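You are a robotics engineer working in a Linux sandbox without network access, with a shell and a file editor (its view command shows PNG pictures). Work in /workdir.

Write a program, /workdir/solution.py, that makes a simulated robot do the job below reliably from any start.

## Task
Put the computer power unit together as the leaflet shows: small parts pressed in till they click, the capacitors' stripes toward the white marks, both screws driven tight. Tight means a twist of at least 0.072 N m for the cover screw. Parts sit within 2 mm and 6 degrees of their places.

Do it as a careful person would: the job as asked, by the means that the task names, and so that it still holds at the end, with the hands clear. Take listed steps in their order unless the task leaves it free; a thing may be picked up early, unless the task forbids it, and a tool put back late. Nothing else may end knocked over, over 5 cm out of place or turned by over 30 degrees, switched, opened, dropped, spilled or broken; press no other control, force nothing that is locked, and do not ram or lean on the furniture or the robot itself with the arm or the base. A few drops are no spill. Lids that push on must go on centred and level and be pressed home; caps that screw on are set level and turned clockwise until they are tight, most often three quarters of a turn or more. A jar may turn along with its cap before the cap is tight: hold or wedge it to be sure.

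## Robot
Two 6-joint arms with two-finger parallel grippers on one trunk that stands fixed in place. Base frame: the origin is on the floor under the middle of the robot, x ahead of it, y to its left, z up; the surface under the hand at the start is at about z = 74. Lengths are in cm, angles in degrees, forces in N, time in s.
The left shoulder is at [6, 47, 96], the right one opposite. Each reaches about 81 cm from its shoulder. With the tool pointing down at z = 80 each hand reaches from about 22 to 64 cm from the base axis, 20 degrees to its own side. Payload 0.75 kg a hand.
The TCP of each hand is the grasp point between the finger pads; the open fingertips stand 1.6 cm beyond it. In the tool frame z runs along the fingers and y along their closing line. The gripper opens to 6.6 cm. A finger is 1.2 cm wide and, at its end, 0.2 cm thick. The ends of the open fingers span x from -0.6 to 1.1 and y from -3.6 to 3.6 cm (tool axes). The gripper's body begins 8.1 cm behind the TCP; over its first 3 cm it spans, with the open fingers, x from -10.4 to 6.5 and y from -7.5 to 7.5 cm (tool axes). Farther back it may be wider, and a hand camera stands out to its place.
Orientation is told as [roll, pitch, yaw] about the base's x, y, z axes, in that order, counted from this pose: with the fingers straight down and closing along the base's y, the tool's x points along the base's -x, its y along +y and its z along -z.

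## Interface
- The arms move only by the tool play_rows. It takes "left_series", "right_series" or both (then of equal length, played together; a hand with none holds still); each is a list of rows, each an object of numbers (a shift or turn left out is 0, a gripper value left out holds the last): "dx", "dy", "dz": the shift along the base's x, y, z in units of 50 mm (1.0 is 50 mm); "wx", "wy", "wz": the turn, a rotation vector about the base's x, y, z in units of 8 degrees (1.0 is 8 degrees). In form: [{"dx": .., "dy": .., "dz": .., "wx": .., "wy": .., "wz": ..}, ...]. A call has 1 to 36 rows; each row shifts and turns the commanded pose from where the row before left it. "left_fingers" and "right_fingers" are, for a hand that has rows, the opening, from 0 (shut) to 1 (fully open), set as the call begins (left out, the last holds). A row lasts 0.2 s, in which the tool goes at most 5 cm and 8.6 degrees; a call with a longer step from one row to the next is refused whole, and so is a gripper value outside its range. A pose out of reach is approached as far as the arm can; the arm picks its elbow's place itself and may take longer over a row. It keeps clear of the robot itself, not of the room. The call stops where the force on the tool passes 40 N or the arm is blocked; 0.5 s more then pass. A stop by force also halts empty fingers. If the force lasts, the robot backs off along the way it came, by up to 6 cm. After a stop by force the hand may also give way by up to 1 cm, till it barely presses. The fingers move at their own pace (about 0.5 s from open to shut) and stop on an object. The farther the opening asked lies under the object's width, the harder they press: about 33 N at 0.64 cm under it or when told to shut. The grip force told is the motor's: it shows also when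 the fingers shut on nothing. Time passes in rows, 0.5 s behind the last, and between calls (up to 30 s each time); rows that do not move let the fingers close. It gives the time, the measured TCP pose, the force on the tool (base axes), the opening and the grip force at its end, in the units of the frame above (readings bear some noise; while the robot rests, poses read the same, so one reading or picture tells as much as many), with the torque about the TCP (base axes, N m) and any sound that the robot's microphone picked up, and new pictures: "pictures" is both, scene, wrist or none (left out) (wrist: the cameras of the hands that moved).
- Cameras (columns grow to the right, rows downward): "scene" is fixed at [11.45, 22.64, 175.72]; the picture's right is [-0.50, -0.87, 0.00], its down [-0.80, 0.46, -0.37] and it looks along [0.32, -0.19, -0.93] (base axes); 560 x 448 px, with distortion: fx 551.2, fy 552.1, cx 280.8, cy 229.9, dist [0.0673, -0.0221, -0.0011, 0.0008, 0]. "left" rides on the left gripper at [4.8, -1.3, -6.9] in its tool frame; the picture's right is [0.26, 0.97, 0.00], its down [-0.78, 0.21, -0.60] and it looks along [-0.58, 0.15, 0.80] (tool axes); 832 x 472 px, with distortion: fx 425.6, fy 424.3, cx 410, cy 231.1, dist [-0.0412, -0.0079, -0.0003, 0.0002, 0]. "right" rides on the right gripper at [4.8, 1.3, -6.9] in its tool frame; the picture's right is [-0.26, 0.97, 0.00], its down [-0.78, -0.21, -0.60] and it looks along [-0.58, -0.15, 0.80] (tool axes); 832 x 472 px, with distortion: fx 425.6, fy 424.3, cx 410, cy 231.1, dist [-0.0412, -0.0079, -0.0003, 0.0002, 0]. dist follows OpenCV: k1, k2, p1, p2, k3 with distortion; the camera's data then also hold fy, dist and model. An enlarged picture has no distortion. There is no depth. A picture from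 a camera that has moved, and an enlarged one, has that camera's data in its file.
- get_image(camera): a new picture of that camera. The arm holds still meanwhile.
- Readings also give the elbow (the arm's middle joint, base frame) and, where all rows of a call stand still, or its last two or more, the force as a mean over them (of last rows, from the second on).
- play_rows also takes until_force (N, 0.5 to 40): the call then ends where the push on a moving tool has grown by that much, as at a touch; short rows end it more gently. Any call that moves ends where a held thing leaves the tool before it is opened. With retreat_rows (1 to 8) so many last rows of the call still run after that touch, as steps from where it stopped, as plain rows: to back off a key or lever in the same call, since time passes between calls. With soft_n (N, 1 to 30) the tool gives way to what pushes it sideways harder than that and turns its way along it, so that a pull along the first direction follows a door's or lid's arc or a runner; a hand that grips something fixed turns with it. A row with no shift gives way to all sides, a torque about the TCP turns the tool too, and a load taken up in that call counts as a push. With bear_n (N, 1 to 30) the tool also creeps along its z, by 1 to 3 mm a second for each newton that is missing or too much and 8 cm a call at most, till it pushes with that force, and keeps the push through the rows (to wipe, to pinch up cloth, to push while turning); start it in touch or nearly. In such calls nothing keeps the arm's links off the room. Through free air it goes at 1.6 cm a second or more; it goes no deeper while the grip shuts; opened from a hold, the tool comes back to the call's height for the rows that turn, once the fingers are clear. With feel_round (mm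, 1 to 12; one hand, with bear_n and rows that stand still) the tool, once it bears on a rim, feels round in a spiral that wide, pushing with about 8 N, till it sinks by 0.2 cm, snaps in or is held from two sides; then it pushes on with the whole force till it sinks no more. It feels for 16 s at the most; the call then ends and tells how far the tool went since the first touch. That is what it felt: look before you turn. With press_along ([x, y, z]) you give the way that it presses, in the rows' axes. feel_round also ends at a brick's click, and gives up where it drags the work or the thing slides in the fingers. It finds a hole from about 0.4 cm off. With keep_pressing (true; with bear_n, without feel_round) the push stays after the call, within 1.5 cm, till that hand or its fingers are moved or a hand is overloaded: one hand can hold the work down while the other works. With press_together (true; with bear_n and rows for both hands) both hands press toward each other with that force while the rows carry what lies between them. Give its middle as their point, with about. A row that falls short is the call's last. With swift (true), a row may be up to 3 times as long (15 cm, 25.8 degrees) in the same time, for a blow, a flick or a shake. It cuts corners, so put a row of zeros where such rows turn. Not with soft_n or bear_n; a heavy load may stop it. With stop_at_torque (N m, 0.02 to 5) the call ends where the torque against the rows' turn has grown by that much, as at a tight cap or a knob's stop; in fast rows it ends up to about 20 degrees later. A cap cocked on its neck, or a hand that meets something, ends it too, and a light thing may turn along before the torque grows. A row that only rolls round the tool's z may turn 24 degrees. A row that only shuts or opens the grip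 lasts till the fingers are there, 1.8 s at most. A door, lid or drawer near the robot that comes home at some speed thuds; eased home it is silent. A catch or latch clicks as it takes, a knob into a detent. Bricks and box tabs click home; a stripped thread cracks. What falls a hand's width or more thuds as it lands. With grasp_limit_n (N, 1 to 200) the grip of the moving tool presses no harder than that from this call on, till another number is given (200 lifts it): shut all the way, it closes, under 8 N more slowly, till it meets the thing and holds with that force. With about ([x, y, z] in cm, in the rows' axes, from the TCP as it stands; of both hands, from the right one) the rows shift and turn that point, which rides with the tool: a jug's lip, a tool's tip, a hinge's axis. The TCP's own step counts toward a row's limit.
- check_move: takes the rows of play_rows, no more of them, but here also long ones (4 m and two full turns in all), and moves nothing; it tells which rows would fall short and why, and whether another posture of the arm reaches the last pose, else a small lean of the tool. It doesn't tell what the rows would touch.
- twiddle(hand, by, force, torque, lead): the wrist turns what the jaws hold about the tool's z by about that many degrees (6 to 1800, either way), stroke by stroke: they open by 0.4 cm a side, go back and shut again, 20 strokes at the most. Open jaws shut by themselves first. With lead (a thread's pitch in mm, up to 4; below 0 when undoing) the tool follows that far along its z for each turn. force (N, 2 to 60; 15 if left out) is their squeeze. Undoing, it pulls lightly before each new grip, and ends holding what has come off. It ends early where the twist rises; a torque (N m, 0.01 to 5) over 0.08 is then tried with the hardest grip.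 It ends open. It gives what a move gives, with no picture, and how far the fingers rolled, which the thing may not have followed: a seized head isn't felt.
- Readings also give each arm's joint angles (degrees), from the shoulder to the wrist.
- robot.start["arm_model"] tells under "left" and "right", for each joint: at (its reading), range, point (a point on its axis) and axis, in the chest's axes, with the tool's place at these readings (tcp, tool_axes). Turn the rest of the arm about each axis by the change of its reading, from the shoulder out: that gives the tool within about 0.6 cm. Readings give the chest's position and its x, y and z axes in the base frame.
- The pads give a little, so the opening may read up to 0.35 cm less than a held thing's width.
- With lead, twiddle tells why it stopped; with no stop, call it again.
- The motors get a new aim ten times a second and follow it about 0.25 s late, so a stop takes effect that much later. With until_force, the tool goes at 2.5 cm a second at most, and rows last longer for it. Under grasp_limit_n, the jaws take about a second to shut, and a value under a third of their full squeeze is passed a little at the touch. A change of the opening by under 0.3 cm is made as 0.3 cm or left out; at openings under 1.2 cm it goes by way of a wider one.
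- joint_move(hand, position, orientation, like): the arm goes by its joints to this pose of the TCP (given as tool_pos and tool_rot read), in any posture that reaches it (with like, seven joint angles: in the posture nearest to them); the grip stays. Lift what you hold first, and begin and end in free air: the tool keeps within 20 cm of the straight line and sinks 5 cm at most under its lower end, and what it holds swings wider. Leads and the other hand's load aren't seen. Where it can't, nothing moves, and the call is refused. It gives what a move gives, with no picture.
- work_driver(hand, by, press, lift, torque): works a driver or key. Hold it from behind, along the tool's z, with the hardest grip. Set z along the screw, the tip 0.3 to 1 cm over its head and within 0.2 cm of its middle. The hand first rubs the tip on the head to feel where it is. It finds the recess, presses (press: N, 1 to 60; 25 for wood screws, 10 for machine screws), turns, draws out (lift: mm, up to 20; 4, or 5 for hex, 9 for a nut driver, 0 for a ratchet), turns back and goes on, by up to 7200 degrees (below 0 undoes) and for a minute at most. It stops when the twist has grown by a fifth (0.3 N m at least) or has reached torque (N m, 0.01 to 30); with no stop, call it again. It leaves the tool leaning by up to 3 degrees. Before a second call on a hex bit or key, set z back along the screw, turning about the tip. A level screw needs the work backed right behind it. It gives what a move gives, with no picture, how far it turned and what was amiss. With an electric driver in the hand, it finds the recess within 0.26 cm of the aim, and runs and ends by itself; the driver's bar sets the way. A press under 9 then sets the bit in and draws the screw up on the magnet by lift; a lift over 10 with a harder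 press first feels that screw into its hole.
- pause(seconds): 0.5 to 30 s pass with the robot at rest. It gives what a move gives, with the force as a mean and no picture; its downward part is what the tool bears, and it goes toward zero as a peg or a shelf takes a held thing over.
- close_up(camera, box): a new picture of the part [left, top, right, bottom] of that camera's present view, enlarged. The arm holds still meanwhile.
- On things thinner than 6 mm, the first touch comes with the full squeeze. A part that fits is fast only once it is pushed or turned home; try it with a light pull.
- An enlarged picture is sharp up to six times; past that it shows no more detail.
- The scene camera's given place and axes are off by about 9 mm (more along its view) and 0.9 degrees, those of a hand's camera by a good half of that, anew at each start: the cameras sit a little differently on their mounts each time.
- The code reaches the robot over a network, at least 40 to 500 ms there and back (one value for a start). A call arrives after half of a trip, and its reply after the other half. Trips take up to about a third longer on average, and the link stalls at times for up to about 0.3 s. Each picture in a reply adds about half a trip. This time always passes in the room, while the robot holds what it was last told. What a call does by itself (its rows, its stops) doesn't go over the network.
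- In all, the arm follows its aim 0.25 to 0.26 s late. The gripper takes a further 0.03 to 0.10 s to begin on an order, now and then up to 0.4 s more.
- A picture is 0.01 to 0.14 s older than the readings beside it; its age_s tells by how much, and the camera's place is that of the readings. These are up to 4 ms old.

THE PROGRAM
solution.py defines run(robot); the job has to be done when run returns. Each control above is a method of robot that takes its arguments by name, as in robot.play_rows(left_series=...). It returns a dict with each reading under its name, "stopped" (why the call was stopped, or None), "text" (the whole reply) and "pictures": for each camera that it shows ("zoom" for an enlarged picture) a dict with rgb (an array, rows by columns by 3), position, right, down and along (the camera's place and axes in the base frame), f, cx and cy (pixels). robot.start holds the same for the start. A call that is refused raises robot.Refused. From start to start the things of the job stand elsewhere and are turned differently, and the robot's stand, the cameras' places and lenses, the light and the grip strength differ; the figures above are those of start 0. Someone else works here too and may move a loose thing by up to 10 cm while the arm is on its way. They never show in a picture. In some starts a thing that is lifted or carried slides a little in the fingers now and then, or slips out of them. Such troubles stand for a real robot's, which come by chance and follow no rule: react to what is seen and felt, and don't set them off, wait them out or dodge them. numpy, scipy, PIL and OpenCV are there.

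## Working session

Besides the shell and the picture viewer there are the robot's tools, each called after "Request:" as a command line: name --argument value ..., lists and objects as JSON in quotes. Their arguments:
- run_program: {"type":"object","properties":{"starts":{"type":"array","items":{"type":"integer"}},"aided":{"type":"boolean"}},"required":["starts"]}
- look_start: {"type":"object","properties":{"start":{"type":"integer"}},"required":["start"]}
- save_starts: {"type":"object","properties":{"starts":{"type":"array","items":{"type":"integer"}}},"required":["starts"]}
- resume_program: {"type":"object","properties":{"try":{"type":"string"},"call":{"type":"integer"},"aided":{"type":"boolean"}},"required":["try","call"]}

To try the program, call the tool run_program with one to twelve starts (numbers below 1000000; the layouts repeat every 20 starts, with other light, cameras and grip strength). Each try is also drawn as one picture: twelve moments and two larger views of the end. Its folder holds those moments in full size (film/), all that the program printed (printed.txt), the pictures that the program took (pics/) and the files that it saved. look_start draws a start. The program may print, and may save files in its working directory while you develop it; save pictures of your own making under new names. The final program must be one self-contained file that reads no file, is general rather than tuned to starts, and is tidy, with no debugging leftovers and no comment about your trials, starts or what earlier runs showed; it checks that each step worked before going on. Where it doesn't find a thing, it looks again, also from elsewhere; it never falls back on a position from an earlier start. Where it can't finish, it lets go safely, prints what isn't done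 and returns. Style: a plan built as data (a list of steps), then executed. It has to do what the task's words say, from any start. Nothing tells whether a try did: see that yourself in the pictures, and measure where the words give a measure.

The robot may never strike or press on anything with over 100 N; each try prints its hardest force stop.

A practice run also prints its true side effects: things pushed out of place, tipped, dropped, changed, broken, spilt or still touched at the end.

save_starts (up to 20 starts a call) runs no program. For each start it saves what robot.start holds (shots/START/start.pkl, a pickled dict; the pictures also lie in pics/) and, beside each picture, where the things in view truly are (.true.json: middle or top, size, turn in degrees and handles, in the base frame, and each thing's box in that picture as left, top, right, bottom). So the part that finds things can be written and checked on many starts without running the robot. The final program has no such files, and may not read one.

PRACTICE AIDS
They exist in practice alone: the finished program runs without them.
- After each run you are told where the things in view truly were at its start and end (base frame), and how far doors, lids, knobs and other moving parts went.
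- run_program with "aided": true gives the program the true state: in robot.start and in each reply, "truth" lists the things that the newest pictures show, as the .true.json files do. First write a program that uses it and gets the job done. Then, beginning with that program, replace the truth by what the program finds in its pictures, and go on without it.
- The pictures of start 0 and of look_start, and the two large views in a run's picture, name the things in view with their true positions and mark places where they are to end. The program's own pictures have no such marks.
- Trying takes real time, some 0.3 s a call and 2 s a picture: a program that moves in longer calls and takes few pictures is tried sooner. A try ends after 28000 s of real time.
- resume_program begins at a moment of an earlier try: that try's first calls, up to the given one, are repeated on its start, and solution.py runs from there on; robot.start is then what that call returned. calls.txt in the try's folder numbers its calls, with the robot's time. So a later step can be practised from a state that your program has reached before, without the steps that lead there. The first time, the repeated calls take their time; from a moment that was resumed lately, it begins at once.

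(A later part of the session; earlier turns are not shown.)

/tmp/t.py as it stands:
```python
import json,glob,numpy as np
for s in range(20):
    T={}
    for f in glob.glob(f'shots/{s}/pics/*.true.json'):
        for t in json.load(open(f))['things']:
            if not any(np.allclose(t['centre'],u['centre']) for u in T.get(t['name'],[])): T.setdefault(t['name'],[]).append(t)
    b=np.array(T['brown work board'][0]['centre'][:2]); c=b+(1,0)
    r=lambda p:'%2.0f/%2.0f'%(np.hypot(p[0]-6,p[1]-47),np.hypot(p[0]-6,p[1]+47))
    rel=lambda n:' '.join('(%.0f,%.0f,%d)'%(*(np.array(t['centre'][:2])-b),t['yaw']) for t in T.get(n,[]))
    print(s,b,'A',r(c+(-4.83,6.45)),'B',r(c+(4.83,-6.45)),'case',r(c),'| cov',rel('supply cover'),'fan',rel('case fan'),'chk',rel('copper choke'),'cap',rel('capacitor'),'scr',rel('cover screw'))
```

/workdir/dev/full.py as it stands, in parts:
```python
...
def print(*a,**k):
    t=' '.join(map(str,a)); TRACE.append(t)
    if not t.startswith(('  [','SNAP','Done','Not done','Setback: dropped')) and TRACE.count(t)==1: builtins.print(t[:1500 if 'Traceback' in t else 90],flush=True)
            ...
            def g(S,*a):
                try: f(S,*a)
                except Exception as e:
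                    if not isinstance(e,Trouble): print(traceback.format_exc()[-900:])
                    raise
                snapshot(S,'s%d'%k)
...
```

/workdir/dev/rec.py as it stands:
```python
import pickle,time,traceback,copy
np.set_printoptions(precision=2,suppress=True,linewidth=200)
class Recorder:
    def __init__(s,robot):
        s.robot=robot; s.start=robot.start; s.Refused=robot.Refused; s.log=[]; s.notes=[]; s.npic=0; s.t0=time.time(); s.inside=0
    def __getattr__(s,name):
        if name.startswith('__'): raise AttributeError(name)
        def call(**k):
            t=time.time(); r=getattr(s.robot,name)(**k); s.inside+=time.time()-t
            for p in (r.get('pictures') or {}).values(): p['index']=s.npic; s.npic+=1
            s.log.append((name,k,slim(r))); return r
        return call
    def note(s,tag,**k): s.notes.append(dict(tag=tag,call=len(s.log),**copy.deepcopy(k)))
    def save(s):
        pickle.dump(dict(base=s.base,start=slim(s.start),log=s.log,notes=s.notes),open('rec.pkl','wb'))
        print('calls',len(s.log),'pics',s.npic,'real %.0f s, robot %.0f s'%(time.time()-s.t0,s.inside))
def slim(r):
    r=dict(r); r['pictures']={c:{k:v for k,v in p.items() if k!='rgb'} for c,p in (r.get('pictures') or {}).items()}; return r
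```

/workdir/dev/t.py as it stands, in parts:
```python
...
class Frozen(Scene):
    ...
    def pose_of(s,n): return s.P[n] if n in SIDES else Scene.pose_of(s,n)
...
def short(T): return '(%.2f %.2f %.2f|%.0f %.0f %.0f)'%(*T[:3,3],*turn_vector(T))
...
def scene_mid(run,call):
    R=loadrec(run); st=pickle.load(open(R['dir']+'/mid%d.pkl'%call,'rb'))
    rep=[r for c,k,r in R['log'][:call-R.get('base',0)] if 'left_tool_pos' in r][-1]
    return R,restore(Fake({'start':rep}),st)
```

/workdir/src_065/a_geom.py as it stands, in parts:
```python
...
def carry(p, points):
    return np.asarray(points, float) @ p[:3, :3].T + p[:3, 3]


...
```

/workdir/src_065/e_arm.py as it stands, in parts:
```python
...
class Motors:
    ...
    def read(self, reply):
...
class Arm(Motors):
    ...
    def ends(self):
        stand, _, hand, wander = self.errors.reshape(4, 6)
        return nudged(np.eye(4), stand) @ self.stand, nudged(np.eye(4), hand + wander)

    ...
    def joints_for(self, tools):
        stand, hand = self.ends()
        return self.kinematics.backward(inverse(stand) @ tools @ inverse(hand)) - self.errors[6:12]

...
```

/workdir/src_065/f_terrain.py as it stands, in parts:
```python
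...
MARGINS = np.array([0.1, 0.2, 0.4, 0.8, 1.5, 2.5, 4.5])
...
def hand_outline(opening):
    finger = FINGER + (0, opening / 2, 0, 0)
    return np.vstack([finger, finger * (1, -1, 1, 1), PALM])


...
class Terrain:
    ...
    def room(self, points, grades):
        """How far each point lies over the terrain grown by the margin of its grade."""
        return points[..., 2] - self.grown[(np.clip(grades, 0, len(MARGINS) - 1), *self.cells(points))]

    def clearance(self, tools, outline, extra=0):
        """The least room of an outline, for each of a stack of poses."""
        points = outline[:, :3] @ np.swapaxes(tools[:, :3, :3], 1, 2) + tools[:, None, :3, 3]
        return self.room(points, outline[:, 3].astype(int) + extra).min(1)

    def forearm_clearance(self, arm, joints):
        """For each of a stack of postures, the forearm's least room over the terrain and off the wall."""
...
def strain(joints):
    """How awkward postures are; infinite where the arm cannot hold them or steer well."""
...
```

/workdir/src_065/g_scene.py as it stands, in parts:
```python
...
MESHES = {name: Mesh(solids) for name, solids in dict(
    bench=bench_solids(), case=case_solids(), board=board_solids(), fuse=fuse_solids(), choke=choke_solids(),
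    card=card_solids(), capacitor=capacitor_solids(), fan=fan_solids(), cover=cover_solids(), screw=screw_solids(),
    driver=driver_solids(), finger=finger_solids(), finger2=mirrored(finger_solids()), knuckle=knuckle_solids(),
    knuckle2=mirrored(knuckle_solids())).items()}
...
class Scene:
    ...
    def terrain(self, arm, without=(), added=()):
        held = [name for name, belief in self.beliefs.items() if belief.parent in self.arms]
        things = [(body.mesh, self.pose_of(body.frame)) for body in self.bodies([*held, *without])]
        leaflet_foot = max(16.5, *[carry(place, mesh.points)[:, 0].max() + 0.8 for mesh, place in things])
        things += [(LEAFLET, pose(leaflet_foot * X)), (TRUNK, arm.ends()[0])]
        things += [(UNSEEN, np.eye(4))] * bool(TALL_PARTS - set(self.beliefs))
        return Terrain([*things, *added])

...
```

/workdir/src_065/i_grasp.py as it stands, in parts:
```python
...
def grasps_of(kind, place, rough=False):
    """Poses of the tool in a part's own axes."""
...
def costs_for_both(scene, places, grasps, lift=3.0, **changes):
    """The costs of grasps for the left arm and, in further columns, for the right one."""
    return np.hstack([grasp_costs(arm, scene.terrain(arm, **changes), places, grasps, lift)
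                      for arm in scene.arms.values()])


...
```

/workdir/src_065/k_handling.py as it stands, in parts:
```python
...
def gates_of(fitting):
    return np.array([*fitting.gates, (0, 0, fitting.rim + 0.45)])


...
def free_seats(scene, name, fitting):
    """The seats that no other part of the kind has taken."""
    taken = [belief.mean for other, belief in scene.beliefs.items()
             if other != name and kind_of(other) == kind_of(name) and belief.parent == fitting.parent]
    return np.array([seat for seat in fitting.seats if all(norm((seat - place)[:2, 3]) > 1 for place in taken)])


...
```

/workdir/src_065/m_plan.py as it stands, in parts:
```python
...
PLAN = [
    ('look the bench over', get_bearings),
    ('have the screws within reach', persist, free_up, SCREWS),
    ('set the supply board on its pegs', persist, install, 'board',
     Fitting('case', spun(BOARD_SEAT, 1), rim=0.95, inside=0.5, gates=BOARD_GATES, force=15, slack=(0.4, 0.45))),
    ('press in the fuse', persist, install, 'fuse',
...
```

```bash
cd /workdir && cat > /tmp/a.py <<'EOF'
exec(open('/workdir/dev/t.py').read())
R,S=scene_mid('065_start129',484)
name='capacitor 2'; fitting=PLAN[7][-1]
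goals=S.pose_of('board')@free_seats(S,name,fitting); here=S.pose_of(name); grasps=grasps_of('capacitor',here); lift=gates_of(fitting)[0][2]+1.5
print(short(goals[0]),short(S.pose_of('board')),short(S.pose_of('case')),len(grasps))
for k in S.beliefs: print(k,short(S.pose_of(k)))
start=costs_for_both(S,here[None],grasps)[0]; ends=costs_for_both(S,goals,grasps,lift,without=[name],added=[(MESHES['capacitor'],goals[0])])[0]
print(start.min(),np.isfinite(start).sum(),ends.min(),np.isfinite(ends).sum(),(start+ends).min())
for a in S.arms.values():
    tools=goals[0]@np.array([g.tool for g in grasps]); j=a.joints_for(tools); st=strain(j); st2=strain(a.joints_for(tools+lift*np.outer(np.r_[Z,0],(0,0,0,1))))
    T=S.terrain(a,without=[name],added=[(MESHES['capacitor'],goals[0])]); ok=np.isfinite(st+st2)
    print(a.side,a.ends()[0][:3,3],ok.sum(),(T.forearm_clearance(a,j[ok])>=0).sum() if ok.any() else 0)
    o=hand_outline(2.14+0.7); 
    if ok.any():
        c=T.clearance(tools[ok],o,-1); idx=np.flatnonzero(ok)
        for k in np.argsort(-c)[:8]:
            i=idx[k]; pts=carry(tools[i],o[:,:3]); r=T.room(pts,o[:,3].astype(int)-1); w=np.argmin(r)
            print('  %.2f'%c[k],short(tools[i]),np.round(j[i]),'%.1f'%(st[i]+st2[i]),o[w],pts[w])
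print(MARGINS)
EOF
python3 /tmp/a.py; awk '/SNAP s5/{f=1} /SNAP s6/{f=0} f' runs/065_start129/trace.txt | grep 'PLAN' | cut -c1-200; grep -h 'PLAN capacitor 2.*True' runs/*start{109,89,69,49,29,9}/trace.txt | cut -c1-200
```

```text
(5.25 3.33 1.28|-0 -1 -0) (0.89 0.67 1.16|-0 -1 -0) (0.96 0.02 0.04|0 -1 0) 364
case (0.96 0.02 0.04|0 -1 0)
fuse (-4.45 2.08 2.21|-0 -1 -0)
card (-2.53 -0.30 1.28|0 -1 0)
driver (-8.91 -31.09 0.03|0 1 -0)
fan (3.96 34.25 -0.03|0 0 -69)
capacitor 1 (5.24 -0.18 1.29|-0 -1 -0)
capacitor 2 (-10.42 32.82 0.10|0 1 80)
choke (0.30 3.66 1.24|1 -0 -1)
cover (6.89 -25.89 0.11|0 -0 -180)
screw 1 (-6.21 -28.32 0.23|20 101 126)
screw 2 (-12.86 -2.57 0.22|82 5 3)
board (0.89 0.67 1.16|-0 -1 -0)
0.3003508394919177 361 inf 0 inf
left [-47.56  -0.33 -75.14] 80 80
  -0.03 (4.69 3.21 5.45|-19 141 6) [ 54.  62.  45. -43.  65.  82.] 0.7 [ 0.21 -2.27  0.    0.  ] [5.12 0.97 5.34]
  -0.04 (4.34 3.11 5.21|-169 -22 -46) [  53.   64.   39.  -33.   68. -105.] 1.2 [0.21 2.27 0.   0.  ] [5.1  0.96 5.33]
  -0.14 (4.24 3.08 5.08|-165 -22 -57) [ 55.  62.  45. -43.  64. -97.] 0.7 [0.21 2.27 0.   0.  ] [4.98 0.93 5.22]
  -0.18 (4.58 3.34 5.41|178 -0 25) [  48.   66.   29.  -15.   75. -133.] 13.2 [-2.   -3.83 -3.6   1.  ] [1.7  7.19 8.32]
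  -0.25 (4.47 3.15 4.99|-169 -22 -46) [  53.   64.   39.  -33.   68. -106.] 1.3 [0.21 2.27 0.   0.  ] [5.22 1.   5.11]
  -0.34 (4.38 3.12 4.89|-165 -22 -57) [ 55.  62.  45. -43.  64. -97.] 0.7 [0.21 2.27 0.   0.  ] [5.13 0.97 5.03]
  -0.42 (4.65 3.34 5.17|178 -0 25) [  47.   67.   29.  -15.   75. -133.] 14.3 [-2.   -3.83 -3.6   1.  ] [1.76 7.19 8.08]
  -0.42 (4.84 3.25 5.51|-19 148 5) [ 52.  64.  38. -33.  69.  74.] 1.4 [ 1.17 -2.27  0.    0.  ] [4.45 0.79 4.93]
right [-47.18  -0.94 -75.56] 32 32
  -0.03 (4.69 3.21 5.45|-19 141 6) [ 54.  62.  44. -29.  45.  60.] 0.6 [ 0.21 -2.27  0.    0.  ] [5.12 0.97 5.34]
  -0.04 (4.34 3.11 5.21|-169 -22 -46) [  53.   65.   36.  -20.   53. -128.] 1.6 [0.21 2.27 0.   0.  ] [5.1  0.96 5.33]
  -0.14 (4.24 3.08 5.08|-165 -22 -57) [  54.   60.   49.  -31.   42. -117.] 0.3 [0.21 2.27 0.   0.  ] [4.98 0.93 5.22]
  -0.25 (4.47 3.15 4.99|-169 -22 -46) [  53.   65.   36.  -20.   53. -129.] 1.9 [0.21 2.27 0.   0.  ] [5.22 1.   5.11]
  -0.34 (4.38 3.12 4.89|-165 -22 -57) [  54.   61.   48.  -31.   42. -117.] 0.4 [0.21 2.27 0.   0.  ] [5.13 0.97 5.03]
  -0.42 (4.94 3.08 5.51|-58 140 15) [48. 60. 45. -1. 42.  9.] 0.2 [ 1.17 -2.27  0.    0.  ] [5.83 0.76 4.95]
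  -0.54 (4.57 2.72 5.21|-151 -63 -41) [  48.   58.   51.   -0.   38. -171.] 1.7 [-0.75  2.27  0.    0.  ] [5.72 0.64 4.85]
  -0.58 (4.55 3.17 5.37|-18 133 7) [ 55.  59.  54. -44.  38.  74.] 0.3 [ 3.1  6.  -7.2  3. ] [-4.06  7.11  8.16]
[0.1 0.2 0.4 0.8 1.5 2.5 4.5]
  [367 t683] PLAN capacitor 1 left lean 38>53 w2.2 final False to (-10.11 21.69 0.00|-0 -0 -140) cpu 16
  [404 t752] PLAN capacitor 1 left lean 23>22 w2.1 final True to (5.23 -0.18 1.19|-0 0 -0) cpu 0
  [582 t1046] PLAN capacitor 2 left lean 22>23 w2.1 final True to (5.35 3.36 1.19|-0 -0 -0) cpu 0
  [623 t1109] PLAN capacitor 2 left lean 23>23 w2.1 final True to (5.41 3.26 1.27|-0 -0 -0) cpu 0
  [761 t1227] PLAN capacitor 2 left lean 15>16 w2.1 final True to (5.31 3.29 1.26|-0 -1 -0) cpu 0
  [517 t862] PLAN capacitor 2 left lean 22>23 w2.1 final True to (5.54 3.21 1.24|-0 -0 0) cpu 0
  [478 t768] PLAN capacitor 2 left lean 30>31 w2.1 final True to (5.33 3.36 1.28|0 -1 -0) cpu 0
  [698 t1230] PLAN capacitor 2 left lean 22>22 w2.1 final True to (5.45 3.16 1.23|-0 0 -0) cpu 0
  [471 t834] PLAN capacitor 2 left lean 30>31 w2.1 final True to (5.24 3.33 1.29|-0 -1 0) cpu 0
```

```bash
cd /workdir; ls; wc -l src/*.py; cat src/i_grasp.py
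```

```text
build.py
dev
lv.py
mont.py
pics
runs
shots
solution.py
src
src_039
src_043
src_044
src_045
src_046
src_049
src_053
src_054
src_055
src_061
src_065
src_ctx6
start0
tab.py
v
   132 src/a_geom.py
   109 src/b_mesh.py
   179 src/c_models.py
   376 src/d_vision.py
   192 src/e_arm.py
   162 src/f_terrain.py
   213 src/g_scene.py
   328 src/h_search.py
   191 src/i_grasp.py
   321 src/j_moving.py
   485 src/k_handling.py
   289 src/l_screws.py
    71 src/m_plan.py
  3048 total
# ---------------------------------------------------------------- choosing grasps

# The fingers close on point along one of the axes, or turned from it by one of the skews about the way up.
# Their tips go one of the depths past it, with the pads off centre by one of the slides, and they lean
# about the closing line by up to lean. They need a span between them, and end up a width apart.
# A bulky part blocks the camera's view unless the hand leans so that the camera looks down past it.
Grip = namedtuple('Grip', 'point axes width depths lean slides up skews bulky risk',
                  defaults=((0.0,), Z, (0,), False, 0.0))
Grasp = namedtuple('Grasp', 'tool point axis width span cost')
Move = namedtuple('Move', 'arm grasp target final')

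BESIDE_STRIPE = [turn(angle * Z) @ Y for angle in (0, -15, 15, -30, 30, -45, 45)]
GRIPS = {
    'board': [Grip((-0.09, -0.64, 2.9), [X], 2.92, (0.7,), 45)],
    'fuse': [Grip((0, 0, 0), [turn(angle * Y) @ X for angle in (0, -10, 10, -20, 20)], 0.62, (0.45, 0.2), 30)],
    'choke': [Grip((0, 0, 1.95), [X], 2.66, (0.5, 0.25, 0.1), 45), Grip((0, 0, 2.75), [Y], 1.1, (1.05, 0.75, 0.5), 30)],
    'card': [Grip((0, 0, 3.7), [X], 0.52, (0.7, 0.14), 45)],
    'capacitor': [Grip((0, 0, 3.0), BESIDE_STRIPE, 2.14, (0.6, 0.35), 45)],
    'fan': [Grip((0, 0, 7.2), [Y], 2.52, (0.8, 0.55), 45)],
    'cover': [Grip((0, 0, 8.7), [X], 4.25, (0.65, 0.45), 37.5, bulky=True)],
    'screw': [Grip((0, 0, 1.33), [X], 0.9, (0.3, 0.2), 0, (0.0, -0.3, 0.3))],
}
PAD_MIDDLE, FINGER_END, LEAST_PLAY = 0.3, 1.6, 0.35
FINGERTIP = np.array([PAD_MIDDLE, 0, FINGER_END])
STEEPEST_LEAN, RESTAGING, CRAMPED = 60, 2.5, 5.0
COVER_SEAT = (0, 0, 0.73)


def is_upright(place):
    return place[2, 2] > 0.9


def grips_on(kind, place, rough):
    """The grips on a part. One that lies can also be taken across and along, or roughly so."""
    grips, mesh, up = GRIPS[kind], MESHES[kind], place[2, :3]
    if is_upright(place):
        return grips
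    across, along = unit(np.cross(up, Z)), unit(Z - up * up[2])
    points = surface_points(mesh, 2000)[0]
    near = points[np.abs(points[:, 2] - grips[0].point[2]) < 0.8]
    top = grips[0]._replace(axes=[across], width=np.ptp(near @ across), lean=STEEPEST_LEAN, up=up)
    ends = top._replace(point=mesh.middle, axes=[along], width=np.ptp(mesh.points @ along),
                        risk=2.0 * (kind == 'screw'))
    if not rough:
        return [*grips, top, ends]
    spots = [top.point] + [(0, 0, 2.0), (0, 0, 0.9)] * (kind == 'capacitor')
    rolled = [turn(angle * along) @ across for angle in range(-21, 22, 7)]
    return [*(top._replace(point=spot, axes=rolled, depths=(0.35, 0.2, 0.05), skews=range(-40, 41, 8))
              for spot in spots),
            ends._replace(depths=(0.1, -0.05, -0.2), slides=(-0.3, 0.0, 0.3))]


def grasps_of(kind, place, rough=False):
    """Poses of the tool in a part's own axes."""
    grasps = []
    for grip in grips_on(kind, place, rough):
        leans = np.arange(-grip.lean, grip.lean + 1, 7.5)
        for axis, lean, sign, skew in itertools.product(grip.axes, leans, (1, -1), grip.skews):
            side, along = sign * axis, turn(lean * axis) @ unit(axis * (axis @ grip.up) - grip.up)
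            rotation = turn(skew * grip.up) @ np.c_[np.cross(side, along), side, along]
            span = grip.width + MESHES[kind].radius * abs(skew) / 72
            for (rank, depth), slide in itertools.product(enumerate(grip.depths), grip.slides):
                tool = pose(grip.point - rotation @ (FINGERTIP + (slide, 0, -depth)), rotation)
                cost = grip.risk + 0.3 * rank + abs(slide) + (skew / 20)**2 + 16 * grip.bulky * max(-rotation[2, 0], 0)
                grasps.append(Grasp(tool, np.array(grip.point), side, grip.width, span, cost))
    return grasps


def grasp_costs(arm, terrain, places, grasps, lift):
    """How awkward each grasp is for a part at each of these places; infinite where it cannot be."""
    tools = places[:, None] @ np.array([grasp.tool for grasp in grasps])
    leans = np.degrees(np.arccos(np.clip(-tools[..., 2, 2], -1, 1)))
    cost = (leans / 45)**4 + (leans / 60)**2 + (tools[..., 2, 1] / 0.4)**2
    cost[(leans > STEEPEST_LEAN + 5) | (np.abs(tools[..., 2, 1]) > 0.4)] = np.inf
    for tool in arm.failed_poses:
        cost[(np.abs(tools - tool)[..., :3].max((-1, -2)) < 0.1) & (np.abs(tools - tool)[..., 3].max(-1) < 1.5)] += 3
    spans = np.array([grasp.span for grasp in grasps]) + np.zeros(cost.shape)
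    for span in np.unique(spans):
        rows, columns = np.nonzero(np.isfinite(cost) & (spans == span))
        for first in range(0, len(rows), 2000):
            mine = rows[first:first + 2000], columns[first:first + 2000]
            cost[mine] += stance_costs(arm, terrain, tools[mine], min(span + 2 * LEAST_PLAY, FULL_OPENING), lift)
    return cost


def stance_costs(arm, terrain, tools, opening, lift):
    """How awkward and how cramped each of a stack of tool poses is, to be held and to be lifted from."""
    joints = arm.joints_for(tools)
    cost = 0.5 * (strain(joints) + strain(arm.joints_for(tools + lift * np.outer(np.r_[Z, 0], (0, 0, 0, 1)))))
    outline = hand_outline(opening)
    fine = np.flatnonzero(np.isfinite(cost))
    cost[fine[terrain.forearm_clearance(arm, joints[fine]) < 0]] = np.inf
    cramped = np.flatnonzero(np.isfinite(cost))
    for extra, penalty in ((2, 0.3), (1, 1.0), (0, 4.0), (-1, np.inf)):
        raised = outline - np.outer(outline[:, 3] == 0, (0, 0, 0.8 * (MARGINS[max(extra, 0)] - MARGINS[0]), 0))
        cramped = cramped[terrain.clearance(tools[cramped], raised, extra) < 0]
        cost[cramped] += penalty
    return cost


def steady_rests(kind, place):
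    """The ways in which a part stays as it is set down: as it lies at a place, or stood up."""
    upright = [rest for rest in LOOSE[kind][1] if is_upright(rest)]
    return upright if is_upright(place) else [lying(kind, place[:3, :3]), *upright]


def staging_places(kind, terrain, rests):
    """Poses in which a part can be set down on free stretches of the bench."""
    free = cv2.distanceTransform(np.uint8(np.abs(terrain.heights) < 0.05), cv2.DIST_L2, 3) * terrain.CELL
    free, places = np.minimum(cv2.blur(free, (5, 5)), 4.5), []
    points = np.vstack([surface_points(MESHES[kind], 200)[0], MESHES[kind].points])
    while True:
        _, room, _, (column, row) = cv2.minMaxLoc(free)
        if room < 1.8:
            return np.array(places).reshape(-1, 4, 4)
        cv2.circle(free, (column, row), 55, 0, -1)
        spot = (*(terrain.CORNER + terrain.CELL * np.array([row, column])), 0)
        for place in [pose(spot, turn(yaw * Z)) @ rest for rest in rests for yaw in range(0, 360, 20)]:
            outline = carry(place, points)
            if terrain.grown[(2, *terrain.cells(outline))].max() < 0.8 * MARGINS[2] + 0.05:
                places += [place] * int(kind != 'cover' or past_edge(outline).max() < 0)


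def costs_for_both(scene, places, grasps, lift=3.0, **changes):
    """The costs of grasps for the left arm and, in further columns, for the right one."""
    return np.hstack([grasp_costs(arm, scene.terrain(arm, **changes), places, grasps, lift)
                      for arm in scene.arms.values()])


def roomy_opening(grasp):
    """How far the fingers open for a grasp where nothing is in their way."""
    return min(1.3 * grasp.span + 1.3, FULL_OPENING)


def cheapest_move(scene, here, grasps, targets, ways, finals):
    """The cheapest of some ways, by target and grasp, that keeps the arm off the robot's body, if any does."""
    for _ in range(150):
        row, column = np.unravel_index(np.argmin(ways), ways.shape)
        arm, grasp = list(scene.arms.values())[column // len(grasps)], grasps[column % len(grasps)]
        if np.isinf(ways[row, column]):
            break
        if abs(arm.opening - roomy_opening(grasp)) > 0.3:
            arm.set_opening(roomy_opening(grasp))
        if not arm.may_reach(arm.joints_for(here @ grasp.tool)):
            ways[:, column] = np.inf
        elif not arm.may_reach(arm.joints_for(targets[row] @ grasp.tool)):
            ways[row, column] = np.inf
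        else:
            return Move(arm, grasp, targets[row], row < finals)
    return None


def plan_move(scene, name, goals, lift):
    """The first move on the cheapest way of a part to one of its goals, set down in between where need be."""
    def onward(place):
        return 0 if is_upright(place) or kind in ('screw', 'card') else np.inf

    kind, here = kind_of(name), scene.pose_of(name)
    grasps = grasps_of(kind, here)
    taking = np.tile([grasp.cost for grasp in grasps], len(SIDES))
    start = costs_for_both(scene, here[None], grasps)[0] + taking
    ends = costs_for_both(scene, goals, grasps, lift, without=[name], added=[(MESHES[kind], goals[0])])
    targets, ways = goals, start + ends + onward(here)
    if start.min() > CRAMPED and not is_upright(here):
        return None
    if ways.min() > start.min() + ends.min() + RESTAGING:
        places = staging_places(kind, scene.terrain(scene.arms['left'], [name]), steady_rests(kind, here))
        stops = costs_for_both(scene, places, grasps, without=[name])
        stops += 0.01 * np.linalg.norm(places[:, :3, 3] - here[:3, 3], axis=1)[:, None]
        again = stops + taking + RESTAGING
        rest = direct = (again + ends.min(0)).min(1) + [onward(place) for place in places]
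        for _ in range(2):
            rest = np.minimum(direct, (again + (stops + rest[:, None]).min(0, initial=np.inf)).min(1))
        targets, ways = np.vstack([goals, places]), np.vstack([ways, start + stops + rest[:, None]])
    return cheapest_move(scene, here, grasps, targets, ways, len(goals))


def plan_fetch(scene, name):
    """The easiest way just to take a part up, if there is one."""
    here = scene.pose_of(name)
    grasps = grasps_of(kind_of(name), here) + grasps_of(kind_of(name), here, True)
    ways = costs_for_both(scene, here[None], grasps) + np.tile([grasp.cost for grasp in grasps], len(SIDES))
    return cheapest_move(scene, here, grasps, [here], ways, 0)


def handiness(scene, name, places):
    """For each place, the cost of the easiest square grasp on a part there once the unit is shut."""
    shut = [(MESHES['cover'], scene.pose_of('case') @ pose(COVER_SEAT))]
    gone = [name, 'board', 'fan', 'cover']
    return np.array([costs_for_both(scene, place[None], grasps_of(kind_of(name), place), without=gone, added=shut).min()
                     for place in places])
```

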